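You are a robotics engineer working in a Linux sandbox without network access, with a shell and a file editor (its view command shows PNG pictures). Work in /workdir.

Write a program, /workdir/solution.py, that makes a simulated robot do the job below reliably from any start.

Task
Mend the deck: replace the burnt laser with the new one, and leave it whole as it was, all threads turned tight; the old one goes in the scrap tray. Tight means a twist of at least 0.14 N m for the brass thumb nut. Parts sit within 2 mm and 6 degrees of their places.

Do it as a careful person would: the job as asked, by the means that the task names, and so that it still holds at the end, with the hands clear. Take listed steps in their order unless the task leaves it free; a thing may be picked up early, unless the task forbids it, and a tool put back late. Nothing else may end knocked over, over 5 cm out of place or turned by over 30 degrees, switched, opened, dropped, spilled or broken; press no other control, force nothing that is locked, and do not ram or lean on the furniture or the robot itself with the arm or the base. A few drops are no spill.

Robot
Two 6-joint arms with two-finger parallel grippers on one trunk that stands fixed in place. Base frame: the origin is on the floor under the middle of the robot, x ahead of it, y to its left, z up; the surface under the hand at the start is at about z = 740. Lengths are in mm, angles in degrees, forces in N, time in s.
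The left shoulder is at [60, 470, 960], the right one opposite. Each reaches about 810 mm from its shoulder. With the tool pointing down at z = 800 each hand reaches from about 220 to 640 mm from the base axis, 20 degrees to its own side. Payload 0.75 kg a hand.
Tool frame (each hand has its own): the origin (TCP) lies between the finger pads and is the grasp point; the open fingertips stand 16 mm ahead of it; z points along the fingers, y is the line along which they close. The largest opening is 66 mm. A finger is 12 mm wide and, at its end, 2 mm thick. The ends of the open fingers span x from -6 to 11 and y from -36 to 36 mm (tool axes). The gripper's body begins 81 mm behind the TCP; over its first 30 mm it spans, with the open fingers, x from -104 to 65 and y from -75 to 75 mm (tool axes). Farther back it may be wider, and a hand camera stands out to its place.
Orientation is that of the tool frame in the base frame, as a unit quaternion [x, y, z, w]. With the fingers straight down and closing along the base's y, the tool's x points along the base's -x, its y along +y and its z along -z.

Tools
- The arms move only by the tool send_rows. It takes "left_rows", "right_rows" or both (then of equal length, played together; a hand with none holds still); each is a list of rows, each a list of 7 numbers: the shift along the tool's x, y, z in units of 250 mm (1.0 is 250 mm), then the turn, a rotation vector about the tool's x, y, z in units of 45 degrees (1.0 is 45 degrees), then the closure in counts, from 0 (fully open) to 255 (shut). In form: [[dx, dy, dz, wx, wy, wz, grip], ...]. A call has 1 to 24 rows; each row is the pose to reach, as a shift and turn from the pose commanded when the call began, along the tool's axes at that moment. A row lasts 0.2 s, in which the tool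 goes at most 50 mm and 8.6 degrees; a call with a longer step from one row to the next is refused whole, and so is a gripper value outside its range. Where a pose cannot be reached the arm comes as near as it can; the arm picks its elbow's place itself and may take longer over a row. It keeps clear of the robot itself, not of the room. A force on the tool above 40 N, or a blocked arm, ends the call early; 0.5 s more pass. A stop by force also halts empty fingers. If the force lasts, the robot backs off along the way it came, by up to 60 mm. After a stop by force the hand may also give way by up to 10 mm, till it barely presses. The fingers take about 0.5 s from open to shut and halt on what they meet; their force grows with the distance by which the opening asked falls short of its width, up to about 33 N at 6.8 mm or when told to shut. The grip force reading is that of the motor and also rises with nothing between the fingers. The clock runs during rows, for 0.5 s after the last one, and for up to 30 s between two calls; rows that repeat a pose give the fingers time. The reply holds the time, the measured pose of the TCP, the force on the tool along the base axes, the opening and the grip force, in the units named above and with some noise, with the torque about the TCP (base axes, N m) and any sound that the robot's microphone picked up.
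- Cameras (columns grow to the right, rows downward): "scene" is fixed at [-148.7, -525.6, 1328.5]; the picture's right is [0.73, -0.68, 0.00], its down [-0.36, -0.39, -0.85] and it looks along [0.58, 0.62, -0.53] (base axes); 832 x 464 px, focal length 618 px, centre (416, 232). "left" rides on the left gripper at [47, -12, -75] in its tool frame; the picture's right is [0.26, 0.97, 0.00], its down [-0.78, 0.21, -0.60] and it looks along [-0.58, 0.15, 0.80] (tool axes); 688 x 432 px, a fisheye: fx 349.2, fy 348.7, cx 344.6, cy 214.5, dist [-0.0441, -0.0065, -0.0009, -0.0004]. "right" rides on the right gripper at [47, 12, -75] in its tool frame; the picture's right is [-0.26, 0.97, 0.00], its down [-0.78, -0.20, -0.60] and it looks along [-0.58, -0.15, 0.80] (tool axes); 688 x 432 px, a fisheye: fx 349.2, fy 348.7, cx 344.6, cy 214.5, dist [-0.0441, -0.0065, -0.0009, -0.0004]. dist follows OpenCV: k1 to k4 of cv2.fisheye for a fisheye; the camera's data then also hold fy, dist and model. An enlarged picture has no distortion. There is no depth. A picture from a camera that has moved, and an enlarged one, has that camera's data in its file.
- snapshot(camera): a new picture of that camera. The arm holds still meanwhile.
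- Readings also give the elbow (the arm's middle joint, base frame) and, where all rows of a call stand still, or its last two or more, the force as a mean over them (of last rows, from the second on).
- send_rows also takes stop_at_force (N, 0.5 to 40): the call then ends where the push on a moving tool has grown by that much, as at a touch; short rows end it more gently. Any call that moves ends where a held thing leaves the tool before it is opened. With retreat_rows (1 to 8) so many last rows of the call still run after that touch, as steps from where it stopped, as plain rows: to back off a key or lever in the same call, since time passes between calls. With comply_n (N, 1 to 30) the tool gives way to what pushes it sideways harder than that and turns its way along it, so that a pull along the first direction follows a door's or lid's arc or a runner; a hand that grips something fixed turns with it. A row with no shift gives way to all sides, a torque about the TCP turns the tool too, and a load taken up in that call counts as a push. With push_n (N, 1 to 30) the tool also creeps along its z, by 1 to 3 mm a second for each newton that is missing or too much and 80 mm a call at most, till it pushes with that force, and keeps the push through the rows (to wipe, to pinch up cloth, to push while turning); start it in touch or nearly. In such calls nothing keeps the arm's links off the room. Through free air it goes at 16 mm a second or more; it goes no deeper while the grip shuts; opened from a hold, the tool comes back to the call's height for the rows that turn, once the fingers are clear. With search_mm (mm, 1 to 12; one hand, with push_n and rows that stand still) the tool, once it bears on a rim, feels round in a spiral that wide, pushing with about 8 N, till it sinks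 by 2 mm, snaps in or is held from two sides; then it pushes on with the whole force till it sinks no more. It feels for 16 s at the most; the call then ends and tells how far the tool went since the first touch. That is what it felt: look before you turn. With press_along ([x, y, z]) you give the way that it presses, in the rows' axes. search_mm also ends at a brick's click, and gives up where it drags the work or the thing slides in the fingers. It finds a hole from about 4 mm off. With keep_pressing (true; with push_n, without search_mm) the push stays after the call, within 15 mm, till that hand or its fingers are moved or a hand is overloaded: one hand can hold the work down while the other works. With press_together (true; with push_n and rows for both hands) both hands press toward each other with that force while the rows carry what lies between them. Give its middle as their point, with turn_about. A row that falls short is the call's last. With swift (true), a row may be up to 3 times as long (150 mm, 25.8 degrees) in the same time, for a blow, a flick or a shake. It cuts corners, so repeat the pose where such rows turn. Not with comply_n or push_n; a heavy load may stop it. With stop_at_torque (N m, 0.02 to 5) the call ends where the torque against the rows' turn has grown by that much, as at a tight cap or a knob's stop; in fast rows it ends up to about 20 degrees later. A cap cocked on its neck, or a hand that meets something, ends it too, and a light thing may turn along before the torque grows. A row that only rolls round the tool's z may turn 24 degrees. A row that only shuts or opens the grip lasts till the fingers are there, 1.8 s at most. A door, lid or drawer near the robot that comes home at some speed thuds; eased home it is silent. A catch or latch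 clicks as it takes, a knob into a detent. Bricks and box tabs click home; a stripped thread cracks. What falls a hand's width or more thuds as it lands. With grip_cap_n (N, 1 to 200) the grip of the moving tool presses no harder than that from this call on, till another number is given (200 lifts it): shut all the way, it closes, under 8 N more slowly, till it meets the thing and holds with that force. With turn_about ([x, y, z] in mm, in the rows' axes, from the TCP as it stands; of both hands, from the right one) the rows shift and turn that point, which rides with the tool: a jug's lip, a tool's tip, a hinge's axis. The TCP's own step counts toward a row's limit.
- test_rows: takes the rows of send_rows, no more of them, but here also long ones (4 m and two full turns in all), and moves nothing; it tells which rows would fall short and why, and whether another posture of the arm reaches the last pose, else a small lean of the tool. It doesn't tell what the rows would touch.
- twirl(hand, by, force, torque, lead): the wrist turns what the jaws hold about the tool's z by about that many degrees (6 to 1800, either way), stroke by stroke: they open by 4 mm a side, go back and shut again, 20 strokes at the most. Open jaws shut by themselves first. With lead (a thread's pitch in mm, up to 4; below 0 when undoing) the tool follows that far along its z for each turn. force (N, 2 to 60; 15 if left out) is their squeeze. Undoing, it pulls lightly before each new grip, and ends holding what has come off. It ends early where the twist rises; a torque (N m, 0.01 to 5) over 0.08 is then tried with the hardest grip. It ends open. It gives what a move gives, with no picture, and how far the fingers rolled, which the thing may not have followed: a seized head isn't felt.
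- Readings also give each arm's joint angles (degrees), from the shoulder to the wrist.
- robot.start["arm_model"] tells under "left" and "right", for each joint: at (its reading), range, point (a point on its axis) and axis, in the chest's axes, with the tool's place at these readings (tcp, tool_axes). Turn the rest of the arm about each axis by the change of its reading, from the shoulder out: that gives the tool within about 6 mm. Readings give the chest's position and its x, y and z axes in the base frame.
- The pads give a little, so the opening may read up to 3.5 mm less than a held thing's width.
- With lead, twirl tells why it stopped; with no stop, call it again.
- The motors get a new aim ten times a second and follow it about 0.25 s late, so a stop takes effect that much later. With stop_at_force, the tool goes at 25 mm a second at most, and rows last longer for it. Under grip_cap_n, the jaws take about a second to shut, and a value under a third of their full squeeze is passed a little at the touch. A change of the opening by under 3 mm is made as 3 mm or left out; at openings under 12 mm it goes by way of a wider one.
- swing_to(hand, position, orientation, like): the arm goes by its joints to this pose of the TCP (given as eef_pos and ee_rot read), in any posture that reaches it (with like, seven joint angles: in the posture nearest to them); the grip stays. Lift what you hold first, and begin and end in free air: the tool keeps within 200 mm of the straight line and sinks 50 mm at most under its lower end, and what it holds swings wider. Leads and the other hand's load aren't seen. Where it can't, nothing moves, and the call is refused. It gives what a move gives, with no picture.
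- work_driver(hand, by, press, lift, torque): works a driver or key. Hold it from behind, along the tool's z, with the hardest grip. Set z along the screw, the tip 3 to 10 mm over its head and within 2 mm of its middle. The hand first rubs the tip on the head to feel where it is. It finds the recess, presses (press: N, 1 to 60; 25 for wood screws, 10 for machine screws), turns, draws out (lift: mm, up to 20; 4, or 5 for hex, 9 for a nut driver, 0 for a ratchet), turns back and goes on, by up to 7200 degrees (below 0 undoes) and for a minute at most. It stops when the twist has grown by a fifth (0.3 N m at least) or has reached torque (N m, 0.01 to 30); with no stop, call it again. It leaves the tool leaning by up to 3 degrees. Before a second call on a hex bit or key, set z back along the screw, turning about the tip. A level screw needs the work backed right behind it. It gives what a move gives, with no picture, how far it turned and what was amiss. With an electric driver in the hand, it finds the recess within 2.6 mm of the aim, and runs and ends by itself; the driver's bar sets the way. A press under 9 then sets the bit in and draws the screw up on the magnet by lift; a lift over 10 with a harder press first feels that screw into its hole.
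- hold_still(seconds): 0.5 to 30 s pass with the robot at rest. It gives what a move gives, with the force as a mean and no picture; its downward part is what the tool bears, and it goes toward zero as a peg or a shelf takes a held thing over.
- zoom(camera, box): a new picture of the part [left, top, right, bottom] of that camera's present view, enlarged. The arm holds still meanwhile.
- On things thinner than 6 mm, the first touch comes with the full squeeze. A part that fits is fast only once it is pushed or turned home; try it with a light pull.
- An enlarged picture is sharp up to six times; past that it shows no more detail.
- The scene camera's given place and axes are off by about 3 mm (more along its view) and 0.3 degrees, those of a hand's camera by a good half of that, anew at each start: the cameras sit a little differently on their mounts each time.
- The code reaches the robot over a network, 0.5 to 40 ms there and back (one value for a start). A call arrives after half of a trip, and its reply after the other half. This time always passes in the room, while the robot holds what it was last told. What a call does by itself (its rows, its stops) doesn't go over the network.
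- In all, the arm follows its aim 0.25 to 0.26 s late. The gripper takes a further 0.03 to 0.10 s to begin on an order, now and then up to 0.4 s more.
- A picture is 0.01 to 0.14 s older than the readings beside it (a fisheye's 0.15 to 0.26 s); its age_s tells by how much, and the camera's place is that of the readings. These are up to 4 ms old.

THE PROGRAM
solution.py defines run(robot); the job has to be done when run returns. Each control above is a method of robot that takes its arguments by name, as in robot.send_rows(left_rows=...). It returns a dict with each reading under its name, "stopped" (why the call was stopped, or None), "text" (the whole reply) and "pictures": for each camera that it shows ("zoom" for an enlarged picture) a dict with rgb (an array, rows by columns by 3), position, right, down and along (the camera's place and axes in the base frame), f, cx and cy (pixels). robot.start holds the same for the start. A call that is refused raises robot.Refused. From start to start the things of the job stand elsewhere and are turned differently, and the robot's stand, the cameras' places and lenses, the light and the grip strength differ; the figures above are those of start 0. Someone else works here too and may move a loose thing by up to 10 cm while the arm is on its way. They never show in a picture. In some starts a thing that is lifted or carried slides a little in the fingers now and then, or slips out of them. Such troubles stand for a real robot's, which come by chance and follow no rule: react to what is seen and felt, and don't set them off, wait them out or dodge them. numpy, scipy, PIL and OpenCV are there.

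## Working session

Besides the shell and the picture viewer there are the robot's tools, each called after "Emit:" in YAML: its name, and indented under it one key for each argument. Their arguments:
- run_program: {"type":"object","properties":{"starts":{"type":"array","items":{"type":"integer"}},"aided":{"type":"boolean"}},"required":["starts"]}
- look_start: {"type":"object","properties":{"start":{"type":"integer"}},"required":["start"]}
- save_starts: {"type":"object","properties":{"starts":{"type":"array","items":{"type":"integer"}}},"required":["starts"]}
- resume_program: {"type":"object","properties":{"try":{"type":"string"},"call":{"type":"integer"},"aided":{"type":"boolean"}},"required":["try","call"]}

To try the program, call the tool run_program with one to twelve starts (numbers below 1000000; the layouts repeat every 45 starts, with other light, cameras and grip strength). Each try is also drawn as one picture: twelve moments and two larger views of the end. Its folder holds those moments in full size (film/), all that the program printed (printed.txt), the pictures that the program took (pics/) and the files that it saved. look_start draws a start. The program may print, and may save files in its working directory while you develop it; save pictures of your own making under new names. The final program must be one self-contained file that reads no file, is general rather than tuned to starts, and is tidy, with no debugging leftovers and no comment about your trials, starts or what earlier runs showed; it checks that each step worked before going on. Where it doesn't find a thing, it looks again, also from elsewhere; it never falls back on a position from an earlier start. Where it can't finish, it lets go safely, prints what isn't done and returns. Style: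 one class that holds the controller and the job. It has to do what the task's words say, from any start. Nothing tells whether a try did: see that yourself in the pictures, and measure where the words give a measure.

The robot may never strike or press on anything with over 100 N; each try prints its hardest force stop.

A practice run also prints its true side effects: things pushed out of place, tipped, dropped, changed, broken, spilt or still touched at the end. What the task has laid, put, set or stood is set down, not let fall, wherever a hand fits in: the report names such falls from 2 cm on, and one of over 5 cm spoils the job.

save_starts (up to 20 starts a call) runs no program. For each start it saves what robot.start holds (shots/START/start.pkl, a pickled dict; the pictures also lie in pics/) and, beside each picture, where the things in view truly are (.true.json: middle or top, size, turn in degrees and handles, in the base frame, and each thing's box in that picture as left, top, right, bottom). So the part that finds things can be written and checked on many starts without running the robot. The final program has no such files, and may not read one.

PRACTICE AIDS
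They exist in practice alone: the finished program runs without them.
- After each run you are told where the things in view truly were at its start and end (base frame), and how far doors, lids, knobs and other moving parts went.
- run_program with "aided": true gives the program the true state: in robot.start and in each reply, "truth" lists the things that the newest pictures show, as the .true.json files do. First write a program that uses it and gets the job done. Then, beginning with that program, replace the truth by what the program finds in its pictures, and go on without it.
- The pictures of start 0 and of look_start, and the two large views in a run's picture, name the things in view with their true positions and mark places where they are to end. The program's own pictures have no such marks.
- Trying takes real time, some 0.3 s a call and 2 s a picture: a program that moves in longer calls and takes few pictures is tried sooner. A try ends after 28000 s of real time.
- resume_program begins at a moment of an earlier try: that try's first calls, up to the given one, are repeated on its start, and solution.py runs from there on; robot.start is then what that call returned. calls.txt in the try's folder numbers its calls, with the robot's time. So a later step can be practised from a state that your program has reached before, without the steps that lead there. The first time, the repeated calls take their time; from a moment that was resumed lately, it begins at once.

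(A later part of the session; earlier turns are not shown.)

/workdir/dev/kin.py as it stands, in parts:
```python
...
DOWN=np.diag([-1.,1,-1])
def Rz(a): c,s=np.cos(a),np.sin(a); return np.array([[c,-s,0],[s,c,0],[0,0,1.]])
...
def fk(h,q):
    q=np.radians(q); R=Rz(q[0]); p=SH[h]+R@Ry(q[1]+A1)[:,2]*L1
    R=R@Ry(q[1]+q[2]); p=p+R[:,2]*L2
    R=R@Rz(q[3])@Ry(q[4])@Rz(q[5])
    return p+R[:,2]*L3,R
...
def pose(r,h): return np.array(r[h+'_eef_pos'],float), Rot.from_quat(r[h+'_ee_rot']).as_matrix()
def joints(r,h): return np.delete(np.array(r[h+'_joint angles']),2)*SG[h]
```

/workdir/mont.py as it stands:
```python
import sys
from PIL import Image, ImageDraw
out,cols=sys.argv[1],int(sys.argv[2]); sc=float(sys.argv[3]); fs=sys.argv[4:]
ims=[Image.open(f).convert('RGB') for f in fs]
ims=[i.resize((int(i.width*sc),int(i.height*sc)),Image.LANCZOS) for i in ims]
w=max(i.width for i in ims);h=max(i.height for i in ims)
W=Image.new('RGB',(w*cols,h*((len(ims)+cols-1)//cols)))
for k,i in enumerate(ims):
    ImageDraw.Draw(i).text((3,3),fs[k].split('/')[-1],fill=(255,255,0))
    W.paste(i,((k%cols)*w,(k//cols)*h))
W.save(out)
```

```bash
cd /workdir; ls runs; D=$(ls -d runs/*|tail -1); ls $D; cat > dev/a2.py <<'E'
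import sys; sys.path.insert(0,'/workdir/dev')
from kin import *
np.set_printoptions(precision=2,suppress=True,linewidth=200)
log=pickle.load(open(sys.argv[1]+'/log.pkl','rb'))
for h,qc,c,r in log[:int(sys.argv[2])]:
    q=joints(r,h); p,R=pose(r,h)
    print(r['time'],qc,'err',q-qc,'dp',p-c[0],'fk',fk(h,q)[0]-p,r[h+'_ft_force'])
E
python3 dev/a2.py $D 97
```

```text
002_start1
005_start0
006_start0
calls.txt
film
film.png
log.pkl
pics
printed.txt
solution.py
2.4 [-37.69 -15.35 108.31   0.    87.04 -37.69] err [-0.11  0.65 -0.51 -0.3  -0.34 -0.21] dp [ 2.1 -3.5 -0.8] fk [ 0.22 -0.27  0.29] [8.7, -7.6, 4.4]
4.3 [49.73 26.9  82.71  0.   70.39 49.73] err [-0.13 -0.3   0.19 -0.3   0.61 -0.03] dp [-0.5 -3.4  2.1] fk [ 0.24 -0.06 -0.55] [-10.3, -11.5, 0.5]
5.8 [49.73 26.9  82.71  0.   70.39 49.73] err [-0.03 -0.2  -0.01 -0.3   0.51  0.07] dp [-0.4 -2.1  2.1] fk [ 0.35  0.16 -0.39] [-9.3, -10.8, 0.3]
9.3 [49.73 26.9  82.71  0.   70.39 49.73] err [-0.03 -0.1  -0.21 -0.3   0.51  0.07] dp [ 0.1 -1.5  2.3] fk [ 0.46  0.28 -0.43] [-6.3, -8.6, 0.7]
10.1 [50.73 26.9  82.71 -0.   70.39 49.73] err [-0.03 -0.1  -0.31 -0.3   0.51  0.07] dp [ 0.63 -1.27  2.4 ] fk [ 0.28  0.46 -0.03] [-4.0, -5.8, 0.9]
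10.8 [51.73 26.9  82.71  0.   70.39 49.73] err [-0.13 -0.1  -0.31 -0.3   0.51  0.07] dp [ 1.25 -1.23  2.4 ] fk [ 0.32 -0.08 -0.03] [-4.7, -7.4, 0.5]
11.5 [52.73 26.9  82.71 -0.   70.39 49.73] err [-0.13  0.   -0.41 -0.3   0.51  0.17] dp [ 1.26 -1.27  2.4 ] fk [ 0.59  0.33 -0.36] [-4.5, -7.6, 0.7]
12.3 [52.23 26.9  82.71 -0.   70.39 49.73] err [ 0.27  0.   -0.41 -0.3   0.51 -0.03] dp [-1.01  0.64  2.4 ] fk [ 0.24  0.42 -0.36] [-2.8, -2.0, 2.3]
13.0 [51.73 26.9  82.71  0.   70.39 49.73] err [ 0.37  0.   -0.41 -0.4   0.51 -0.03] dp [-1.55  0.87  2.4 ] fk [ 0.41  0.5  -0.36] [-1.6, -1.6, 1.3]
13.7 [51.23 26.9  82.71 -0.   70.39 49.73] err [ 0.37  0.   -0.31 -0.4   0.51 -0.03] dp [-1.27  0.54  2.2 ] fk [-0.18  0.44 -0.66] [-1.5, -2.7, 1.7]
14.5 [50.73 26.9  82.71 -0.   70.39 49.73] err [ 0.37 -0.1  -0.31 -0.4   0.51 -0.03] dp [-1.17  0.63  2.1 ] fk [-0.21  0.44  0.27] [-1.6, -1.1, 3.1]
15.2 [50.23 26.9  82.71  0.   70.39 49.73] err [ 0.37 -0.1  -0.31 -0.4   0.51  0.17] dp [-1.65  0.75  2.2 ] fk [0.27 0.33 0.17] [-2.2, -2.3, 2.3]
15.9 [49.73 26.9  82.71  0.   70.39 49.73] err [ 0.37 -0.1  -0.31 -0.4   0.41  0.07] dp [-1.4  0.5  2.1] fk [0.26 0.86 0.27] [-2.1, -0.1, 0.7]
16.7 [48.73 26.9  82.71  0.   70.39 49.73] err [ 0.37 -0.1  -0.21 -0.4   0.41  0.07] dp [-1.54  0.38  1.7 ] fk [0.08 0.61 0.17] [-4.4, -3.1, 0.9]
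17.4 [47.73 26.9  82.71  0.   70.39 49.73] err [ 0.27 -0.1  -0.21 -0.4   0.41  0.07] dp [-1.08  0.16  2.  ] fk [ 0.25  0.29 -0.13] [-5.5, -3.2, 0.0]
18.1 [48.23 26.9  82.71  0.   70.39 49.73] err [-0.03 -0.1  -0.21 -0.4   0.41  0.27] dp [ 0.88 -1.69  2.  ] fk [ 0.13  0.5  -0.13] [-2.4, -3.3, 1.8]
18.9 [48.73 26.9  82.71  0.   70.39 49.73] err [-0.03 -0.1  -0.21 -0.4   0.41  0.27] dp [ 1.06 -1.52  2.  ] fk [-0.05  0.34 -0.13] [-3.0, -3.4, 2.6]
19.6 [49.23 26.9  82.71  0.   70.39 49.73] err [-0.03  0.   -0.31 -0.4   0.41  0.37] dp [ 1.07 -1.62  1.9 ] fk [ 0.23  0.77 -0.36] [1.9, 0.9, 3.6]
20.3 [49.73 26.9  82.71  0.   70.39 49.73] err [-0.03  0.   -0.31 -0.4   0.41  0.37] dp [ 1.1 -1.3  1.7] fk [ 0.21  0.45 -0.16] [0.7, 0.6, 1.2]
21.1 [49.73 27.9  82.71  0.   70.39 49.73] err [-0.03 -0.6  -0.21 -0.4   0.21  0.17] dp [ 1.62 -0.05  6.03] fk [ 0.25 -0.14 -0.05] [-2.1, -4.0, 1.5]
21.8 [49.73 28.9  82.71 -0.   70.39 49.73] err [-0.03 -0.7  -0.21 -0.4   0.11  0.17] dp [1.74 0.32 7.23] fk [ 0.5  -0.06 -0.46] [2.4, 2.4, 4.9]
22.5 [49.73 29.9  82.71  0.   70.39 49.73] err [-0.03 -0.8  -0.11 -0.4   0.11  0.07] dp [1.65 0.39 7.41] fk [ 0.41 -0.35 -0.32] [0.9, 0.9, 4.1]
23.3 [49.73 29.4  82.71 -0.   70.39 49.73] err [-0.03 -0.2  -0.11 -0.4   0.21  0.07] dp [ 0.58 -0.96  2.82] fk [ 0.69  0.08 -0.63] [-5.9, -8.2, 0.9]
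24.0 [49.73 28.9  82.71 -0.   70.39 49.73] err [ 0.07  0.3  -0.11 -0.4   0.21  0.17] dp [ 0.24 -1.28 -1.27] fk [-0.03  0.41 -0.63] [4.6, 4.0, 2.4]
24.8 [49.73 28.4  82.71 -0.   70.39 49.73] err [ 0.07  0.8  -0.11 -0.4   0.21  0.17] dp [-0.18 -1.78 -5.37] fk [-0.03  0.41 -0.63] [5.3, 5.3, 0.8]
25.6 [49.73 27.9  82.71  0.   70.39 49.73] err [ 0.07  1.3  -0.11 -0.3   0.31  0.17] dp [-1.18 -2.35 -9.27] fk [ 0.1   0.45 -0.81] [4.3, 5.3, -2.1]
26.3 [49.73 27.4  82.71  0.   70.39 49.73] err [ 0.07  1.6  -0.11 -0.2   0.11  0.07] dp [ -1.05  -1.79 -12.48] fk [-0.03  0.41 -0.1 ] [10.3, 11.8, -1.8]
27.1 [49.73 26.9  82.71  0.   70.39 49.73] err [ 0.07  1.7  -0.11 -0.3   0.11  0.07] dp [ -0.8  -2.1 -13.3] fk [-0.04  0.49 -0.12] [6.0, 6.2, -4.3]
27.8 [49.73 25.9  82.71 -0.   70.39 49.73] err [ 0.07  1.8  -0.11 -0.4   0.21  0.17] dp [ -0.73  -1.94 -13.64] fk [-0.01 -0.05 -0.62] [5.0, 5.7, -4.9]
28.5 [49.73 24.9  82.71  0.   70.39 49.73] err [ 0.07  1.7  -0.11 -0.3   0.21  0.17] dp [ -0.67  -1.68 -13.2 ] fk [-0.1   0.17 -0.28] [7.9, 8.7, -2.7]
29.2 [49.73 25.4  82.71 -0.   70.39 49.73] err [ 0.07  1.1  -0.11 -0.4   0.11  0.17] dp [-0.01 -1.57 -8.17] fk [ 0.04  0.5  -0.35] [2.7, 3.1, -3.7]
30.0 [49.73 25.9  82.71 -0.   70.39 49.73] err [ 0.07  0.6  -0.11 -0.4   0.01  0.27] dp [ 0.47 -1.04 -4.04] fk [ 0.07  0.56 -0.34] [-0.5, -0.2, -1.4]
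30.7 [49.73 26.4  82.71  0.   70.39 49.73] err [ 0.07  0.1  -0.11 -0.4   0.11  0.27] dp [ 0.67 -0.79  0.08] fk [-0.06  0.4  -0.35] [-2.2, -2.4, -0.3]
31.5 [49.73 26.9  82.71  0.   70.39 49.73] err [ 0.07 -0.4  -0.11 -0.4   0.11  0.27] dp [ 0.9 -0.4  4.1] fk [ 0.04  0.4  -0.25] [-0.3, -1.3, 2.3]
32.2 [49.73 26.9  83.71  0.   70.39 49.73] err [ 0.07 -0.4  -0.51 -0.4   0.01  0.27] dp [2.12 1.33 5.59] fk [0.44 0.57 0.18] [1.7, 1.5, 3.8]
32.9 [49.73 26.9  84.71 -0.   70.39 49.73] err [ 0.07 -0.4  -0.11 -0.4  -0.09  0.27] dp [1.29 0.43 3.68] fk [0.17 0.16 0.07] [4.9, 4.6, 4.2]
33.6 [49.73 26.9  85.71  0.   70.39 49.73] err [ 0.07 -0.4  -0.41 -0.3  -0.09  0.27] dp [2.21 1.69 5.08] fk [0.08 0.38 0.03] [2.4, 3.3, 3.3]
34.4 [49.73 26.9  85.21 -0.   70.39 49.73] err [ 0.07 -0.4   0.19 -0.3   0.11  0.27] dp [-0.46 -1.4   2.24] fk [0.18 0.43 0.09] [-7.0, -8.0, -0.3]
35.1 [49.73 26.9  84.71 -0.   70.39 49.73] err [ 0.07 -0.3   0.49 -0.4   0.21  0.27] dp [-1.71 -2.97  0.38] fk [ 0.33  0.19 -0.25] [-7.4, -8.6, -0.4]
35.9 [49.73 26.9  84.21  0.   70.39 49.73] err [ 0.07 -0.3   0.69 -0.4   0.11  0.27] dp [-1.95 -3.23 -0.31] fk [ 0.1  -0.1  -0.54] [-7.9, -7.8, 0.1]
36.6 [49.73 26.9  83.71  0.   70.39 49.73] err [ 0.07 -0.3   0.19 -0.4   0.31  0.27] dp [-0.58 -2.37  1.69] fk [ 0.01  0.56 -0.13] [-9.2, -12.2, 0.8]
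37.3 [49.73 26.9  83.21  0.   70.39 49.73] err [ 0.07 -0.3   0.29 -0.4   0.31  0.27] dp [-1.3  -2.39  1.45] fk [ 0.38  0.18 -0.39] [-9.6, -12.1, -1.5]
38.0 [49.73 26.9  82.71  0.   70.39 49.73] err [ 0.07 -0.3   0.19 -0.4   0.31  0.37] dp [-0.7 -2.   1.8] fk [ 0.12  0.19 -0.26] [-10.7, -13.8, -2.1]
38.8 [49.73 26.9  81.71 -0.   70.39 49.73] err [ 0.07 -0.3   0.29 -0.1   0.31  0.27] dp [-1.96 -2.17  0.92] fk [0.28 0.6  0.11] [-10.4, -10.6, -1.6]
39.5 [49.73 26.9  80.71  0.   70.39 49.73] err [ 0.07 -0.3   0.19 -0.2   0.41  0.27] dp [-1.87 -1.97  1.35] fk [0.53 0.31 0.16] [-10.6, -12.2, -2.7]
40.2 [49.73 26.9  81.21 -0.   70.39 49.73] err [ 0.07 -0.3  -0.31 -0.2   0.21  0.27] dp [0.48 0.67 3.9 ] fk [0.28 0.14 0.18] [4.9, 2.8, 4.1]
41.0 [49.73 26.9  81.71 -0.   70.39 49.73] err [ 0.07 -0.3  -0.51 -0.2   0.11  0.27] dp [1.34 1.43 4.72] fk [0.32 0.45 0.36] [-1.3, -1.4, 1.7]
41.7 [49.73 26.9  82.21 -0.   70.39 49.73] err [ 0.07 -0.2  -0.51 -0.2   0.11  0.27] dp [1.41 1.81 4.82] fk [ 0.22  0.03 -0.6 ] [3.8, 3.7, 4.4]
42.5 [49.73 26.9  82.71  0.   70.39 49.73] err [ 0.07 -0.2  -0.51 -0.1   0.11  0.27] dp [1.4 1.9 4.6] fk [ 0.    0.17 -0.41] [4.2, 4.2, 3.8]
43.2 [49.73 26.9  82.71  1.   70.39 49.73] err [ 0.07 -0.2  -0.31 -0.3   0.11 -0.03] dp [1.1  0.97 3.57] fk [ 0.13 -0.13 -0.39] [1.6, 3.5, 3.7]
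43.9 [49.73 26.9  82.71  2.   70.39 49.73] err [ 0.07 -0.2  -0.31 -0.4   0.01  0.17] dp [1.58 0.53 3.39] fk [ 0.11  0.36 -0.24] [3.2, 4.6, 3.6]
44.6 [49.73 26.9  82.71  3.   70.39 49.73] err [ 0.07 -0.2  -0.31 -0.5   0.01  0.07] dp [1.56 0.37 3.16] fk [ 0.38  0.29 -0.04] [3.1, 3.4, 3.4]
45.4 [49.73 26.9  82.71  2.5  70.39 49.73] err [ 0.07 -0.2  -0.31 -0.2   0.01 -0.03] dp [0.92 1.05 2.93] fk [0.27 0.26 0.24] [-2.1, -1.8, 1.4]
46.1 [49.73 26.9  82.71  2.   70.39 49.73] err [ 0.07 -0.2  -0.31 -0.2   0.11  0.07] dp [0.98 0.73 3.09] fk [-0.02  0.33  0.08] [-2.6, -2.3, 1.4]
46.9 [49.73 26.9  82.71  1.5  70.39 49.73] err [ 0.07 -0.2  -0.21 -0.2   0.11  0.07] dp [0.84 0.2  2.74] fk [-0.21  0.46 -0.06] [-1.9, -2.8, 1.7]
47.6 [49.73 26.9  82.71  1.   70.39 49.73] err [ 0.07 -0.2  -0.21 -0.2   0.21  0.07] dp [0.4  0.17 2.67] fk [0.01 0.23 0.01] [-3.3, -3.5, -0.4]
48.3 [49.73 26.9  82.71  0.5  70.39 49.73] err [ 0.07 -0.2  -0.21 -0.2   0.21  0.17] dp [0.25 0.34 2.79] fk [ 0.17  0.06 -0.1 ] [2.2, 1.9, 3.3]
49.0 [49.73 26.9  82.71  0.   70.39 49.73] err [ 0.07 -0.2  -0.21 -0.2   0.11  0.17] dp [0.3 0.5 2.5] fk [0.35 0.17 0.2 ] [2.5, 2.7, 3.1]
49.8 [49.73 26.9  82.71 -1.   70.39 49.73] err [ 0.07 -0.2  -0.21 -0.2   0.11 -0.03] dp [0.29 0.11 2.37] fk [0.36 0.56 0.33] [2.4, 2.2, 3.3]
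50.5 [49.73 26.9  82.71 -2.   70.39 49.73] err [ 0.07 -0.1  -0.21  0.1   0.11 -0.03] dp [-0.33  1.11  2.39] fk [ 0.17  0.11 -0.53] [1.6, 3.0, 3.2]
51.2 [49.73 26.9  82.71 -1.5  70.39 49.73] err [ 0.07 -0.1  -0.21 -0.3   0.11 -0.13] dp [0.63 0.17 2.24] fk [ 0.22  0.22 -0.34] [-3.6, -3.2, -0.3]
52.0 [49.73 26.9  82.71 -1.   70.39 49.73] err [ 0.07 -0.1  -0.21 -0.4   0.01 -0.03] dp [ 0.79 -0.19  2.07] fk [ 0.53  0.63 -0.18] [1.0, 2.9, 3.3]
52.7 [49.73 26.9  82.71 -0.5  70.39 49.73] err [ 0.07 -0.1  -0.11 -0.4   0.31  0.07] dp [ 0.55 -0.84  2.09] fk [-0.24  0.08 -0.7 ] [-3.9, -5.0, -0.1]
53.5 [49.73 26.9  82.71  0.   70.39 49.73] err [ 0.07 -0.1  -0.21 -0.6   0.31 -0.03] dp [ 0.8 -1.2  1.7] fk [0.34 0.41 0.18] [1.4, 1.7, 1.9]
54.2 [49.73 26.9  82.71  0.   71.39 49.73] err [ 0.07 -0.1  -0.11 -0.2   0.01 -0.13] dp [0.65 0.36 1.87] fk [-0.18  0.09 -0.5 ] [-4.3, -2.6, -0.2]
54.9 [49.73 26.9  82.71  0.   72.39 49.73] err [ 0.07 -0.1  -0.11 -0.2  -0.39 -0.13] dp [1.31 1.32 1.78] fk [ 0.07  0.19 -0.46] [3.2, 2.8, 1.0]
55.6 [49.73 26.9  82.71  0.   73.39 49.73] err [ 0.07 -0.1  -0.11 -0.2  -0.09 -0.13] dp [0.36 0.47 1.73] fk [ 0.36  0.23 -0.4 ] [-1.8, -3.0, 0.4]
56.4 [49.73 26.9  82.71 -0.   72.89 49.73] err [ 0.07 -0.1  -0.11 -0.2   0.51 -0.13] dp [-0.77 -0.95  1.81] fk [ 0.13  0.07 -0.39] [-3.3, -3.0, 0.6]
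57.1 [49.73 26.9  82.71  0.   72.39 49.73] err [ 0.07 -0.1  -0.11 -0.2   0.31 -0.13] dp [-0.49 -0.68  1.68] fk [ 0.3   0.33 -0.29] [0.6, 1.0, 2.7]
57.8 [49.73 26.9  82.71  0.   71.89 49.73] err [ 0.07 -0.1  -0.11 -0.2   0.21 -0.13] dp [ 0.08 -0.31  1.53] fk [-0.05  0.23 -0.16] [1.8, 2.3, 2.4]
58.6 [49.73 26.9  82.71  0.   71.39 49.73] err [ 0.07 -0.1  -0.11 -0.2   0.31 -0.13] dp [-0.45 -0.94  1.27] fk [0.25 0.59 0.11] [-0.5, 0.2, 2.0]
59.3 [49.73 26.9  82.71 -0.   70.89 49.73] err [ 0.07 -0.1  -0.11 -0.2   0.51 -0.13] dp [-0.77 -1.37  1.39] fk [ 0.12  0.49 -0.  ] [-0.5, -1.3, 1.4]
60.0 [49.73 26.9  82.71  0.   70.39 49.73] err [ 0.07 -0.1  -0.11 -0.2   0.81 -0.13] dp [-1.4 -1.9  1.2] fk [0.07 0.22 0.19] [-4.2, -5.0, 1.2]
60.8 [49.73 26.9  82.71  0.   69.39 49.73] err [ 0.07 -0.1  -0.11 -0.3   0.71 -0.13] dp [-1.15 -1.86  1.27] fk [0.29 0.24 0.08] [-4.9, -5.4, 1.4]
61.5 [49.73 26.9  82.71  0.   68.39 49.73] err [ 0.07 -0.1  -0.11 -0.3   0.11 -0.13] dp [ 0.59 -0.32  1.18] fk [-0.12  0.31  0.21] [5.0, 5.6, 2.9]
62.2 [49.73 26.9  82.71  0.   68.89 49.73] err [ 0.07  0.   -0.11 -0.3  -0.39 -0.13] dp [1.42 0.71 1.03] fk [ 0.12  0.53 -0.42] [1.5, 1.7, 0.4]
63.0 [49.73 26.9  82.71  0.   69.39 49.73] err [ 0.07  0.   -0.01 -0.3  -0.09 -0.13] dp [ 0.55 -0.06  0.57] fk [-0.02  0.1  -0.5 ] [-4.1, -5.6, 0.0]
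63.7 [49.73 26.9  82.71  0.   69.89 49.73] err [ 0.07  0.   -0.01 -0.3  -0.29 -0.13] dp [0.87 0.27 0.59] fk [ 0.11  0.3  -0.52] [0.4, 0.7, 0.3]
64.4 [49.73 26.9  82.71  0.   70.39 49.73] err [ 0.07  0.   -0.01 -0.3  -0.49 -0.13] dp [1.1 0.5 0.3] fk [ 0.34  0.6  -0.23] [1.8, 2.9, 0.7]
65.2 [49.73 26.9  82.71  0.   70.39 50.73] err [ 0.07  0.   -0.01 -0.3   0.11 -0.23] dp [-0.1 -0.9  0.4] fk [ 0.19  0.4  -0.34] [-3.9, -6.2, -0.8]
65.9 [49.73 26.9  82.71  0.   70.39 51.73] err [ 0.07  0.   -0.01 -0.3   0.11 -0.13] dp [ 0.  -0.8  0.5] fk [ 0.09  0.3  -0.44] [-5.1, -5.8, -0.9]
66.6 [49.73 26.9  82.71  0.   70.39 52.73] err [ 0.07  0.   -0.01 -0.3   0.11 -0.23] dp [ 0.  -0.8  0.5] fk [ 0.09  0.3  -0.44] [0.6, -0.6, 0.3]
67.4 [49.73 26.9  82.71  0.   70.39 52.23] err [ 0.07  0.   -0.01 -0.3   0.11  0.27] dp [ 0.  -0.8  0.4] fk [ 0.09  0.3  -0.34] [0.3, 0.0, 0.9]
68.1 [49.73 26.9  82.71  0.   70.39 51.73] err [ 0.07  0.   -0.01 -0.3   0.11  0.47] dp [ 0.  -0.8  0.4] fk [ 0.09  0.3  -0.34] [-4.6, -5.7, -0.9]
68.8 [49.73 26.9  82.71  0.   70.39 51.23] err [ 0.07  0.   -0.01 -0.3   0.11  0.37] dp [ 0.1 -0.8  0.5] fk [-0.01  0.3  -0.44] [-3.6, -4.0, 0.6]
69.6 [49.73 26.9  82.71  0.   70.39 50.73] err [ 0.07  0.   -0.01 -0.3   0.11  0.37] dp [ 0.1 -0.8  0.5] fk [-0.01  0.3  -0.44] [-3.7, -4.4, -0.1]
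70.3 [49.73 26.9  82.71  0.   70.39 50.23] err [ 0.07  0.   -0.11 -0.3   0.11  0.37] dp [ 0.1 -0.7  0.4] fk [0.33 0.6  0.15] [1.6, 1.8, 1.9]
71.0 [49.73 26.9  82.71  0.   70.39 49.73] err [ 0.07  0.   -0.01 -0.3   0.11  0.47] dp [ 0.1 -0.8  0.3] fk [-0.01  0.3  -0.24] [0.0, 0.0, 0.1]
71.8 [49.73 26.9  82.71  0.   70.39 48.73] err [ 0.07  0.   -0.01 -0.3   0.11  0.37] dp [ 0.1 -0.8  0.3] fk [-0.01  0.3  -0.24] [1.6, 2.3, 1.8]
72.5 [49.73 26.9  82.71  0.   70.39 47.73] err [ 0.07  0.   -0.01 -0.3   0.11  0.47] dp [ 0.1 -0.8  0.2] fk [-0.01  0.3  -0.14] [-5.3, -6.2, -0.8]
73.2 [49.73 26.9  82.71  0.   70.39 48.23] err [ 0.07  0.   -0.01 -0.3   0.11 -0.03] dp [ 0.1 -0.8  0.3] fk [-0.01  0.3  -0.24] [-5.9, -5.6, -0.4]
74.0 [49.73 26.9  82.71  0.   70.39 48.73] err [ 0.07  0.   -0.11 -0.3   0.11 -0.13] dp [ 0.1 -0.8  0.3] fk [0.33 0.7  0.25] [-0.3, -0.2, 0.6]
74.7 [49.73 26.9  82.71  0.   70.39 49.23] err [ 0.07  0.   -0.11 -0.3   0.11 -0.23] dp [ 0.2 -0.8  0.3] fk [0.23 0.7  0.25] [-5.4, -5.8, -1.2]
75.4 [49.73 26.9  82.71  0.   70.39 49.73] err [ 0.07  0.   -0.11 -0.3   0.21 -0.13] dp [ 0.2 -0.7  0.3] fk [0.   0.33 0.25] [-1.0, -1.7, 0.5]
76.8 [51.73 51.93 37.7   0.   90.37 51.73] err [-0.13 -0.13  0.3  -0.3   0.03 -0.13] dp [ 0.8 -2.3 -0.2] fk [ 0.42  0.05 -0.08] [-15.3, -20.3, -3.7]
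78.3 [51.73 51.93 37.7   0.   90.37 51.73] err [-0.03  0.37 -0.8  -0.3   0.53 -0.03] dp [ 1.5 -0.8  0.3] fk [-0.12  0.36  0.18] [-17.2, -21.8, -5.3]
81.8 [51.73 51.93 37.7   0.   90.37 51.73] err [-0.03  0.47 -0.9  -0.3   0.53 -0.03] dp [ 1.5 -0.3  0.4] fk [ 0.02  0.05 -0.4 ] [-13.9, -17.2, -2.0]
```

```bash
cd /workdir; cat > dev/base.py <<'E'
import cv2
class Dev:
    def __init__(s,robot):
        s.robot=robot; s.r=robot.start; s.log=[]; s.shots=[]
        s.cmd={h:pose(s.r,h) for h in ('left','right')}
        s.grip={'left':0,'right':0}
        s.cam={h:s.r['pictures'][h] for h in ('left','right')} if 'left' in s.r.get('pictures',{}) else {}
    def note(s,tag,h,r):
        s.r=r
        s.log.append((tag,h,s.cmd[h],{k:v for k,v in r.items() if k not in('pictures',)}))
        print(tag,h,'t',r['time'],'cmd',np.round(s.cmd[h][0],1),'at',r[h+'_eef_pos'],'F',r[h+'_ft_force'],'T',r[h+'_torque'],'w',r[h+'_gripper_width'],r[h+'_grasp_force'],r['stopped'])
        extra=[l for l in r['text'].split('\n') if not l.startswith(('time','left','right','chest'))]
        if extra: print('    ',extra)
    def move(s,h,p,R,grip=None,hold=0,step=30,**kw):
        if grip is not None: s.grip[h]=grip
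        p0,R0=s.cmd[h]
        d=R0.T@(np.array(p,float)-p0); w=Rot.from_matrix(R0.T@R).as_rotvec(degrees=True)
        n=int(max(np.ceil(np.linalg.norm(d)/step),np.ceil(np.linalg.norm(w)/8),1))
        rows=[list(d*k/n/250)+list(w*k/n/45)+[s.grip[h]] for k in range(1,n+1)]
        rows+= [rows[-1]]*hold
        r=s.robot.send_rows(**{h+'_rows':rows},**kw)
        s.cmd[h]=(np.array(p,float),R)
        s.note('move',h,r)
        return r
    def swing(s,h,p,R):
        r=s.robot.swing_to(hand=h,position=list(map(float,p)),orientation=list(Rot.from_matrix(R).as_quat()))
        s.cmd[h]=(np.array(p,float),R)
        s.note('swing',h,r)
        return r
    def zoom(s,h,box,tag=''):
        z=s.robot.zoom(camera=h,box=box)
        s.shots.append(dict(z['pictures']['zoom'],hand=h,tag=tag,reading={k:v for k,v in s.r.items() if k not in('pictures','text')},truth=z.get('truth')))
        return s.shots[-1]
    def snap(s,h,tag=''):
        z=s.robot.snapshot(camera=h)
        s.shots.append(dict(z['pictures'][h],hand=h,tag=tag,reading={k:v for k,v in s.r.items() if k not in('pictures','text')},truth=z.get('truth')))
        return s.shots[-1]
    def save(s):
        pickle.dump((s.log,s.shots),open('log.pkl','wb'))
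    def truth(s,name):
        return [t for t in s.r['truth'] if t['name']==name and 'centre' in t]
E
cat > dev/e3.py <<'E'
def run(robot):
    d=Dev(robot)
    D=np.array(d.truth('drive deck chassis')[0]['centre']); D[2]=0
    d.swing('left',[280,300,1050],DOWN)
    d.swing('right',[280,-300,1050],DOWN)
    for h,sg in (('right',-1),('left',1)):
        for off,yaw in (([-30,sg*40,940],0),([-30,sg*60,880],0),([-60,sg*20,870],0),([0,sg*70,870],-sg*45),([0,sg*70,860],-sg*90),([-10,sg*30,850],0)):
            R=Rz(np.radians(yaw))@DOWN
            d.move(h,D+off,R,hold=2)
            d.zoom(h,[120,0,570,300])
        d.move(h,D+[-30,sg*60,940],DOWN)
        d.move(h,[280,sg*300,1000],DOWN)
    d.save()
E
cat dev/kin.py dev/base.py dev/e3.py > solution.py
```

```text
(no output)
```

Emit:
run_program:
  starts: [0,5,1,45]
  aided: true

```text
start 0: the program ran to its end; ended at 37 s after 30 calls; force stops 0; side effects: none; picture: runs/007_start0/film.png
truly, at the start (base frame, mm): new laser middle [345.0, -270.0, 756.0], turned -145.0 degrees; clamp bridge middle [365.0, -40.0, 798.0], turned -90.0 degrees; laser clip middle [365.0, -76.0, 782.0], turned -90.0 degrees; brass thumb nut middle [365.0, 30.0, 808.0], turned -90.0 degrees; brass thumb nut middle [365.0, -110.0, 808.0], turned -90.0 degrees; burnt laser middle [365.0, -66.0, 776.0], turned -90.0 degrees; scrap tray top [380.0, 175.0, 752.0], turned -90.0 degrees; drive deck chassis middle [365.0, -40.0, 779.0], turned -90.0 degrees; scrap tray middle [380.0, 175.0, 759.0], turned -90.0 degrees; blue job tray middle [325.0, -40.0, 767.0], turned -90.0 degrees; leaflet middle [583.0, -13.0, 873.0], turned -89.0 degrees
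truly, at the end (base frame, mm): new laser middle [345.0, -270.0, 756.0], turned -145.0 degrees; clamp bridge middle [365.0, -40.0, 798.0], turned -90.0 degrees; laser clip middle [365.0, -76.0, 782.0], turned -90.0 degrees; brass thumb nut middle [365.0, 30.0, 808.0], turned -90.0 degrees; brass thumb nut middle [365.0, -110.0, 808.0], turned -90.0 degrees; burnt laser middle [365.0, -66.0, 776.0], turned -90.0 degrees; scrap tray top [380.0, 175.0, 752.0], turned -90.0 degrees; scrap tray middle [380.0, 175.0, 759.0], turned -90.0 degrees; drive deck chassis middle [365.0, -40.0, 779.0], turned -90.0 degrees; blue job tray middle [325.0, -40.0, 767.0], turned -90.0 degrees; leaflet middle [583.0, -13.0, 873.0], turned -89.0 degrees
swing left t 1.7 cmd [ 280.  300. 1050.] at [281.9, 297.7, 1043.4] F [8.9, -8.0, 6.2] T [0.26, 0.22, 0.04] w 66.0 0.0 None
swing right t 2.8 cmd [ 280. -300. 1050.] at [284.4, -298.6, 1043.4] F [9.3, 5.5, 3.1] T [0.15, -0.32, 0.07] w 66.0 0.0 None
move right t 5.5 cmd [335. -80. 940.] at [334.6, -84.1, 933.6] F [-10.4, -15.1, -4.1] T [0.27, -0.28, 0.05] w 66.0 0.0 None
move right t 7.1 cmd [ 335. -100.  880.] at [334.5, -100.1, 879.0] F [0.5, 2.8, 4.8] T [-0.3, 0.16, 0.03] w 66.0 0.1 None
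move right t 8.5 cmd [305. -60. 870.] at [304.1, -65.1, 863.9] F [-8.0, -14.6, -0.1] T [0.2, -0.18, 0.04] w 66.0 0.1 None
move right t 10.7 cmd [ 365. -110.  870.] at [362.8, -111.0, 861.6] F [-1.3, -0.2, 0.1] T [0.23, -0.15, -0.05] w 66.0 0.0 None
move right t 12.8 cmd [ 365. -110.  860.] at [364.8, -110.6, 858.0] F [1.8, 3.5, 4.9] T [-0.25, 0.28, -0.05] w 66.0 0.0 None
move right t 16.2 cmd [355. -70. 850.] at [353.5, -74.3, 843.6] F [-10.4, -14.7, 0.7] T [0.2, -0.28, 0.06] w 66.0 0.1 None
move right t 17.6 cmd [ 335. -100.  940.] at [334.3, -99.1, 921.1] F [10.1, 13.6, -0.7] T [0.24, -0.21, 0.01] w 66.0 0.1 None
move right t 19.7 cmd [ 280. -300. 1000.] at [281.4, -296.4, 992.9] F [9.0, 9.6, 0.1] T [0.28, -0.26, -0.08] w 66.0 0.0 None
move left t 22.8 cmd [335.   0. 940.] at [334.5, 3.1, 930.9] F [-13.4, 22.7, -6.0] T [-0.32, -0.2, -0.03] w 66.0 0.1 None
move left t 24.4 cmd [335.  20. 880.] at [331.3, 23.8, 854.1] F [12.4, -20.8, -1.8] T [0.3, 0.17, 0.06] w 66.0 0.0 None
move left t 25.8 cmd [305. -20. 870.] at [303.9, -16.1, 862.2] F [-9.8, 21.7, -1.9] T [-0.29, -0.11, -0.02] w 66.0 0.1 None
move left t 28.0 cmd [365.  30. 870.] at [360.6, 33.4, 844.0] F [13.9, -21.0, -2.7] T [0.28, 0.19, 0.01] w 66.0 0.1 None
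move left t 30.1 cmd [365.  30. 860.] at [362.5, 33.7, 841.4] F [3.0, -4.9, -2.1] T [-0.13, -0.01, 0.09] w 66.0 0.1 None
move left t 33.5 cmd [355. -10. 850.] at [354.1, -6.3, 841.9] F [-12.4, 23.0, -0.4] T [-0.35, -0.08, 0.0] w 66.0 0.1 None
move left t 34.9 cmd [335.  20. 940.] at [334.9, 20.9, 915.1] F [13.4, -19.7, 0.8] T [-0.34, -0.07, -0.04] w 66.0 0.0 None
move left t 37.4 cmd [ 280.  300. 1000.] at [281.7, 296.5, 992.7] F [9.5, -7.8, 1.9] T [-0.28, -0.2, 0.1] w 66.0 0.0 None

start 5: the program ran to its end; ended at 37 s after 30 calls; force stops 0; side effects: none; picture: runs/007_start5/film.png
truly, at the start (base frame, mm): new laser middle [472.0, -114.0, 756.0], turned 85.0 degrees; clamp bridge middle [415.0, 10.0, 798.0], turned -90.0 degrees; laser clip middle [415.0, -26.0, 782.0], turned -90.0 degrees; brass thumb nut middle [415.0, 80.0, 808.0], turned -90.0 degrees; brass thumb nut middle [415.0, -60.0, 808.0], turned -90.0 degrees; burnt laser middle [415.0, -16.0, 776.0], turned -90.0 degrees; scrap tray top [430.0, 225.0, 752.0], turned -90.0 degrees; drive deck chassis middle [415.0, 10.0, 779.0], turned -90.0 degrees; blue job tray middle [375.0, 10.0, 767.0], turned -90.0 degrees; scrap tray middle [430.0, 225.0, 759.0], turned -90.0 degrees; leaflet middle [633.0, 32.0, 873.0], turned -90.0 degrees
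truly, at the end (base frame, mm): new laser middle [472.0, -114.0, 756.0], turned 85.0 degrees; clamp bridge middle [415.0, 10.0, 798.0], turned -90.0 degrees; laser clip middle [415.0, -26.0, 782.0], turned -90.0 degrees; brass thumb nut middle [415.0, 80.0, 808.0], turned -90.0 degrees; brass thumb nut middle [415.0, -60.0, 808.0], turned -90.0 degrees; burnt laser middle [415.0, -16.0, 776.0], turned -90.0 degrees; scrap tray top [430.0, 225.0, 752.0], turned -90.0 degrees; scrap tray middle [430.0, 225.0, 759.0], turned -90.0 degrees; blue job tray middle [375.0, 10.0, 767.0], turned -90.0 degrees; drive deck chassis middle [415.0, 10.0, 779.0], turned -90.0 degrees
swing left t 1.3 cmd [ 280.  300. 1050.] at [281.3, 297.3, 1043.4] F [10.0, -7.5, 5.2] T [0.11, 0.28, 0.02] w 66.0 0.0 None
swing right t 2.6 cmd [ 280. -300. 1050.] at [283.1, -297.0, 1043.6] F [8.2, 7.1, 2.4] T [0.11, -0.3, 0.02] w 66.0 0.1 None
move right t 5.8 cmd [385. -30. 940.] at [382.9, -34.4, 933.6] F [-14.3, -19.4, -4.6] T [0.22, -0.27, -0.01] w 66.0 0.1 None
move right t 7.3 cmd [385. -50. 880.] at [382.2, -51.5, 862.5] F [8.9, 13.7, 1.0] T [-0.27, 0.14, 0.03] w 66.0 0.0 None
move right t 8.6 cmd [355. -10. 870.] at [355.0, -12.9, 864.0] F [-11.3, -18.1, -1.0] T [0.21, -0.23, 0.01] w 66.0 0.0 None
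move right t 10.8 cmd [415. -60. 870.] at [411.3, -62.6, 853.2] F [0.3, 0.8, -2.4] T [0.23, -0.07, -0.02] w 66.0 0.1 None
move right t 12.9 cmd [415. -60. 860.] at [413.3, -62.6, 849.0] F [4.9, 6.3, 1.8] T [-0.21, 0.24, -0.06] w 66.0 0.1 None
move right t 16.2 cmd [405. -20. 850.] at [403.9, -24.0, 840.8] F [-14.0, -16.8, -0.3] T [0.24, -0.2, 0.04] w 66.0 0.0 None
move right t 17.6 cmd [385. -50. 940.] at [383.4, -50.5, 915.2] F [13.5, 18.2, -0.1] T [0.21, -0.23, -0.03] w 66.0 0.0 None
move right t 20.1 cmd [ 280. -300. 1000.] at [282.7, -297.8, 992.3] F [7.9, 7.1, 1.9] T [0.18, -0.25, -0.03] w 66.0 0.1 None
move left t 23.0 cmd [385.  50. 940.] at [383.6, 53.1, 932.5] F [-13.8, 18.5, -3.5] T [-0.29, -0.15, -0.05] w 66.0 0.0 None
move left t 24.6 cmd [385.  70. 880.] at [382.2, 70.1, 866.3] F [7.3, -10.0, 1.4] T [0.15, 0.22, 0.02] w 66.0 0.0 None
move left t 25.9 cmd [355.  30. 870.] at [353.4, 34.0, 863.3] F [-10.8, 17.3, -1.2] T [-0.26, -0.17, -0.01] w 66.0 0.0 None
move left t 28.0 cmd [415.  80. 870.] at [411.7, 81.5, 862.0] F [-4.0, 5.0, 0.4] T [-0.03, 0.04, 0.06] w 66.0 0.0 None
move left t 30.1 cmd [415.  80. 860.] at [413.7, 80.3, 857.7] F [-2.6, 2.1, 3.7] T [0.06, 0.14, 0.07] w 66.0 0.0 None
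move left t 33.5 cmd [405.  40. 850.] at [403.1, 43.3, 842.0] F [-14.2, 18.6, -0.5] T [-0.25, -0.15, 0.03] w 66.0 0.0 None
move left t 34.8 cmd [385.  70. 940.] at [383.3, 67.9, 913.3] F [14.5, -17.8, -0.7] T [-0.22, -0.15, 0.0] w 66.0 0.1 None
move left t 37.1 cmd [ 280.  300. 1000.] at [280.4, 295.8, 989.7] F [8.9, -8.3, 0.2] T [-0.21, -0.21, 0.06] w 66.0 0.0 None

start 1: the program ran to its end; ended at 37 s after 30 calls; force stops 0; side effects: none; picture: runs/007_start1/film.png
truly, at the start (base frame, mm): new laser middle [425.0, -249.0, 756.0], turned -167.0 degrees; clamp bridge middle [465.0, -40.0, 798.0], turned -90.0 degrees; laser clip middle [465.0, -76.0, 782.0], turned -90.0 degrees; brass thumb nut middle [465.0, 30.0, 808.0], turned -90.0 degrees; brass thumb nut middle [465.0, -110.0, 808.0], turned -90.0 degrees; burnt laser middle [465.0, -66.0, 776.0], turned -90.0 degrees; scrap tray top [480.0, 175.0, 752.0], turned -90.0 degrees; scrap tray middle [480.0, 175.0, 759.0], turned -90.0 degrees; blue job tray middle [425.0, -40.0, 767.0], turned -90.0 degrees; drive deck chassis middle [465.0, -40.0, 779.0], turned -90.0 degrees; leaflet middle [680.0, -40.0, 873.0], turned -90.0 degrees
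truly, at the end (base frame, mm): new laser middle [425.0, -249.0, 756.0], turned -167.0 degrees; clamp bridge middle [465.0, -40.0, 798.0], turned -90.0 degrees; laser clip middle [465.0, -76.0, 782.0], turned -90.0 degrees; brass thumb nut middle [465.0, 30.0, 808.0], turned -90.0 degrees; brass thumb nut middle [465.0, -110.0, 808.0], turned -90.0 degrees; burnt laser middle [465.0, -66.0, 776.0], turned -90.0 degrees; scrap tray top [480.0, 175.0, 752.0], turned -90.0 degrees; scrap tray middle [480.0, 175.0, 759.0], turned -90.0 degrees; blue job tray middle [425.0, -40.0, 767.0], turned -90.0 degrees; drive deck chassis middle [465.0, -40.0, 779.0], turned -90.0 degrees
swing left t 1.4 cmd [ 280.  300. 1050.] at [281.4, 297.1, 1043.2] F [9.1, -8.5, 4.4] T [0.18, 0.23, 0.01] w 65.9 0.0 None
swing right t 2.6 cmd [ 280. -300. 1050.] at [280.7, -298.0, 1043.8] F [7.4, 6.9, 4.3] T [-0.14, 0.34, -0.02] w 65.9 0.0 None
move right t 5.6 cmd [435. -80. 940.] at [434.1, -83.3, 933.0] F [-14.2, -15.9, -4.1] T [0.33, -0.23, -0.01] w 65.9 0.1 None
move right t 7.1 cmd [ 435. -100.  880.] at [432.6, -100.6, 868.5] F [7.3, 7.7, 2.5] T [-0.2, 0.31, -0.03] w 65.9 0.1 None
move right t 8.4 cmd [405. -60. 870.] at [403.8, -64.5, 863.3] F [-9.0, -9.9, 1.5] T [-0.07, 0.06, 0.04] w 65.9 0.0 None
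move right t 10.6 cmd [ 465. -110.  870.] at [461.5, -111.2, 862.7] F [-14.5, -12.5, -0.5] T [0.2, -0.21, -0.08] w 65.9 0.0 None
move right t 12.7 cmd [ 465. -110.  860.] at [462.9, -111.4, 852.9] F [4.8, 3.5, 3.2] T [-0.21, 0.33, -0.03] w 65.9 0.1 None
move right t 16.0 cmd [455. -70. 850.] at [453.6, -73.0, 842.6] F [-10.2, -12.0, 0.5] T [0.09, -0.09, 0.03] w 65.9 0.1 None
move right t 17.4 cmd [ 435. -100.  940.] at [433.6, -99.5, 915.8] F [14.5, 14.5, -0.8] T [0.23, -0.28, -0.01] w 65.9 0.0 None
move right t 19.7 cmd [ 280. -300. 1000.] at [281.6, -297.2, 993.0] F [7.9, 6.7, 0.2] T [0.27, -0.27, -0.05] w 65.9 0.1 None
move left t 22.6 cmd [435.   0. 940.] at [423.1, 24.4, 938.3] F [-9.1, 11.2, -1.2] T [-0.18, -0.14, -0.02] w 65.9 0.1 None
move left t 24.2 cmd [435.  20. 880.] at [418.3, 44.5, 857.9] F [18.8, -24.6, -1.6] T [0.26, 0.16, 0.07] w 65.9 0.0 None
move left t 25.5 cmd [405. -20. 870.] at [391.8, 6.1, 869.7] F [-16.6, 23.7, -2.0] T [-0.26, -0.18, 0.0] w 65.9 0.1 None
move left t 27.6 cmd [465.  30. 870.] at [449.9, 53.4, 869.1] F [-20.3, 20.2, -1.1] T [-0.24, -0.18, 0.06] w 65.9 0.1 None
move left t 29.8 cmd [465.  30. 860.] at [451.0, 53.4, 861.9] F [-6.7, 6.6, 1.9] T [-0.06, -0.16, 0.02] w 65.9 0.0 None
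move left t 33.1 cmd [455. -10. 850.] at [441.2, 15.4, 847.7] F [-15.0, 18.7, -0.4] T [-0.09, -0.2, -0.05] w 65.9 0.0 None
move left t 34.4 cmd [435.  20. 940.] at [421.3, 41.1, 917.3] F [19.2, -25.0, 2.3] T [-0.13, -0.26, 0.03] w 65.9 0.1 None
move left t 37.2 cmd [ 280.  300. 1000.] at [269.5, 320.3, 999.0] F [8.5, -7.7, 1.9] T [-0.16, -0.25, -0.01] w 65.9 0.0 None

start 45: the program ran to its end; ended at 37 s after 30 calls; force stops 0; side effects: none; picture: runs/007_start45/film.png
truly, at the start (base frame, mm): new laser middle [345.0, -270.0, 756.0], turned -145.0 degrees; clamp bridge middle [365.0, -40.0, 798.0], turned -90.0 degrees; laser clip middle [365.0, -76.0, 782.0], turned -90.0 degrees; brass thumb nut middle [365.0, 30.0, 808.0], turned -90.0 degrees; brass thumb nut middle [365.0, -110.0, 808.0], turned -90.0 degrees; burnt laser middle [365.0, -66.0, 776.0], turned -90.0 degrees; scrap tray top [380.0, 175.0, 752.0], turned -90.0 degrees; scrap tray middle [380.0, 175.0, 759.0], turned -90.0 degrees; drive deck chassis middle [365.0, -40.0, 779.0], turned -90.0 degrees; blue job tray middle [325.0, -40.0, 767.0], turned -90.0 degrees; leaflet middle [583.0, -13.0, 873.0], turned -89.0 degrees
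truly, at the end (base frame, mm): new laser middle [345.0, -270.0, 756.0], turned -145.0 degrees; clamp bridge middle [365.0, -40.0, 798.0], turned -90.0 degrees; laser clip middle [365.0, -76.0, 782.0], turned -90.0 degrees; brass thumb nut middle [365.0, 30.0, 808.0], turned -90.0 degrees; brass thumb nut middle [365.0, -110.0, 808.0], turned -90.0 degrees; burnt laser middle [365.0, -66.0, 776.0], turned -90.0 degrees; scrap tray top [380.0, 175.0, 752.0], turned -90.0 degrees; scrap tray middle [380.0, 175.0, 759.0], turned -90.0 degrees; drive deck chassis middle [365.0, -40.0, 779.0], turned -90.0 degrees; blue job tray middle [325.0, -40.0, 767.0], turned -90.0 degrees; leaflet middle [583.0, -13.0, 873.0], turned -89.0 degrees
swing left t 1.7 cmd [ 280.  300. 1050.] at [281.0, 297.1, 1043.7] F [8.9, -7.7, 5.0] T [0.15, 0.31, 0.05] w 65.9 0.1 None
swing right t 2.8 cmd [ 280. -300. 1050.] at [282.8, -296.9, 1042.9] F [8.5, 7.3, 4.1] T [0.23, -0.29, -0.03] w 65.9 0.1 None
move right t 5.5 cmd [335. -80. 940.] at [333.6, -83.9, 934.6] F [-9.7, -15.6, -3.6] T [0.35, -0.21, 0.02] w 65.9 0.1 None
move right t 7.1 cmd [ 335. -100.  880.] at [333.3, -99.3, 878.5] F [2.2, 3.7, 5.6] T [-0.29, 0.25, -0.02] w 65.9 0.1 None
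move right t 8.4 cmd [305. -60. 870.] at [303.4, -63.8, 864.5] F [-8.1, -14.9, -0.1] T [0.32, -0.18, 0.03] w 65.9 0.1 None
move right t 10.6 cmd [ 365. -110.  870.] at [361.5, -112.6, 859.9] F [1.4, 3.2, -1.1] T [-0.01, -0.01, -0.02] w 65.9 0.1 None
move right t 12.7 cmd [ 365. -110.  860.] at [364.5, -110.4, 857.6] F [2.3, 2.4, 4.7] T [-0.31, 0.2, -0.02] w 65.9 0.1 None
move right t 16.1 cmd [355. -70. 850.] at [353.5, -74.4, 843.6] F [-7.8, -10.5, 0.7] T [-0.01, 0.11, 0.05] w 65.9 0.1 None
move right t 17.4 cmd [ 335. -100.  940.] at [334.9, -98.2, 919.9] F [9.4, 14.5, -1.5] T [0.25, -0.25, 0.04] w 65.9 0.0 None
move right t 19.5 cmd [ 280. -300. 1000.] at [281.0, -296.5, 993.5] F [8.3, 8.0, 1.3] T [0.15, -0.26, 0.01] w 65.9 0.1 None
move left t 22.6 cmd [335.   0. 940.] at [334.2, 2.1, 934.2] F [-12.7, 24.0, -5.7] T [-0.34, -0.13, -0.07] w 65.9 0.1 None
move left t 24.2 cmd [335.  20. 880.] at [331.5, 22.5, 856.2] F [11.5, -21.9, -1.4] T [0.24, 0.21, 0.06] w 65.9 0.1 None
move left t 25.5 cmd [305. -20. 870.] at [305.0, -15.2, 864.2] F [-10.1, 21.2, -2.5] T [-0.33, -0.13, -0.02] w 65.9 0.0 None
move left t 27.7 cmd [365.  30. 870.] at [361.8, 34.2, 844.7] F [2.0, -3.4, -5.9] T [-0.35, -0.09, 0.05] w 65.9 0.2 None
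move left t 29.8 cmd [365.  30. 860.] at [362.8, 33.6, 840.2] F [2.7, -3.9, -3.9] T [-0.26, -0.11, 0.09] w 65.9 0.2 None
move left t 33.2 cmd [355. -10. 850.] at [353.5, -6.0, 841.4] F [-12.8, 22.8, -0.8] T [-0.34, -0.14, 0.0] w 65.9 0.1 None
move left t 34.5 cmd [335.  20. 940.] at [335.8, 20.1, 914.0] F [11.7, -19.9, -0.6] T [-0.33, -0.13, -0.02] w 65.9 0.1 None
move left t 37.0 cmd [ 280.  300. 1000.] at [280.5, 296.9, 993.7] F [8.8, -8.5, 1.8] T [-0.21, -0.29, 0.03] w 65.9 0.0 None
```

```bash
cd /workdir; ls runs; cat runs/*7_start0/printed.txt; ls runs/*7_start0/pics; python3 mont.py pics/m.png 4 0.7 runs/*7_start0/pics/*zoom.png
```

```text
002_start1
005_start0
006_start0
007_start0
007_start1
007_start45
007_start5
swing left t 1.7 cmd [ 280.  300. 1050.] at [281.9, 297.7, 1043.4] F [8.9, -8.0, 6.2] T [0.26, 0.22, 0.04] w 66.0 0.0 None
swing right t 2.8 cmd [ 280. -300. 1050.] at [284.4, -298.6, 1043.4] F [9.3, 5.5, 3.1] T [0.15, -0.32, 0.07] w 66.0 0.0 None
move right t 5.5 cmd [335. -80. 940.] at [334.6, -84.1, 933.6] F [-10.4, -15.1, -4.1] T [0.27, -0.28, 0.05] w 66.0 0.0 None
move right t 7.1 cmd [ 335. -100.  880.] at [334.5, -100.1, 879.0] F [0.5, 2.8, 4.8] T [-0.3, 0.16, 0.03] w 66.0 0.1 None
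move right t 8.5 cmd [305. -60. 870.] at [304.1, -65.1, 863.9] F [-8.0, -14.6, -0.1] T [0.2, -0.18, 0.04] w 66.0 0.1 None
move right t 10.7 cmd [ 365. -110.  870.] at [362.8, -111.0, 861.6] F [-1.3, -0.2, 0.1] T [0.23, -0.15, -0.05] w 66.0 0.0 None
move right t 12.8 cmd [ 365. -110.  860.] at [364.8, -110.6, 858.0] F [1.8, 3.5, 4.9] T [-0.25, 0.28, -0.05] w 66.0 0.0 None
move right t 16.2 cmd [355. -70. 850.] at [353.5, -74.3, 843.6] F [-10.4, -14.7, 0.7] T [0.2, -0.28, 0.06] w 66.0 0.1 None
move right t 17.6 cmd [ 335. -100.  940.] at [334.3, -99.1, 921.1] F [10.1, 13.6, -0.7] T [0.24, -0.21, 0.01] w 66.0 0.1 None
move right t 19.7 cmd [ 280. -300. 1000.] at [281.4, -296.4, 992.9] F [9.0, 9.6, 0.1] T [0.28, -0.26, -0.08] w 66.0 0.0 None
move left t 22.8 cmd [335.   0. 940.] at [334.5, 3.1, 930.9] F [-13.4, 22.7, -6.0] T [-0.32, -0.2, -0.03] w 66.0 0.1 None
move left t 24.4 cmd [335.  20. 880.] at [331.3, 23.8, 854.1] F [12.4, -20.8, -1.8] T [0.3, 0.17, 0.06] w 66.0 0.0 None
move left t 25.8 cmd [305. -20. 870.] at [303.9, -16.1, 862.2] F [-9.8, 21.7, -1.9] T [-0.29, -0.11, -0.02] w 66.0 0.1 None
move left t 28.0 cmd [365.  30. 870.] at [360.6, 33.4, 844.0] F [13.9, -21.0, -2.7] T [0.28, 0.19, 0.01] w 66.0 0.1 None
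move left t 30.1 cmd [365.  30. 860.] at [362.5, 33.7, 841.4] F [3.0, -4.9, -2.1] T [-0.13, -0.01, 0.09] w 66.0 0.1 None
move left t 33.5 cmd [355. -10. 850.] at [354.1, -6.3, 841.9] F [-12.4, 23.0, -0.4] T [-0.35, -0.08, 0.0] w 66.0 0.1 None
move left t 34.9 cmd [335.  20. 940.] at [334.9, 20.9, 915.1] F [13.4, -19.7, 0.8] T [-0.34, -0.07, -0.04] w 66.0 0.0 None
move left t 37.4 cmd [ 280.  300. 1000.] at [281.7, 296.5, 992.7] F [9.5, -7.8, 1.9] T [-0.28, -0.2, 0.1] w 66.0 0.0 None
000_left.json
000_left.png
000_right.json
000_right.png
000_scene.json
000_scene.png
005_zoom.json
005_zoom.png
007_zoom.json
007_zoom.png
009_zoom.json
009_zoom.png
012_zoom.json
012_zoom.png
014_zoom.json
014_zoom.png
017_zoom.json
017_zoom.png
022_zoom.json
022_zoom.png
024_zoom.json
024_zoom.png
026_zoom.json
026_zoom.png
029_zoom.json
029_zoom.png
031_zoom.json
031_zoom.png
034_zoom.json
034_zoom.png
```

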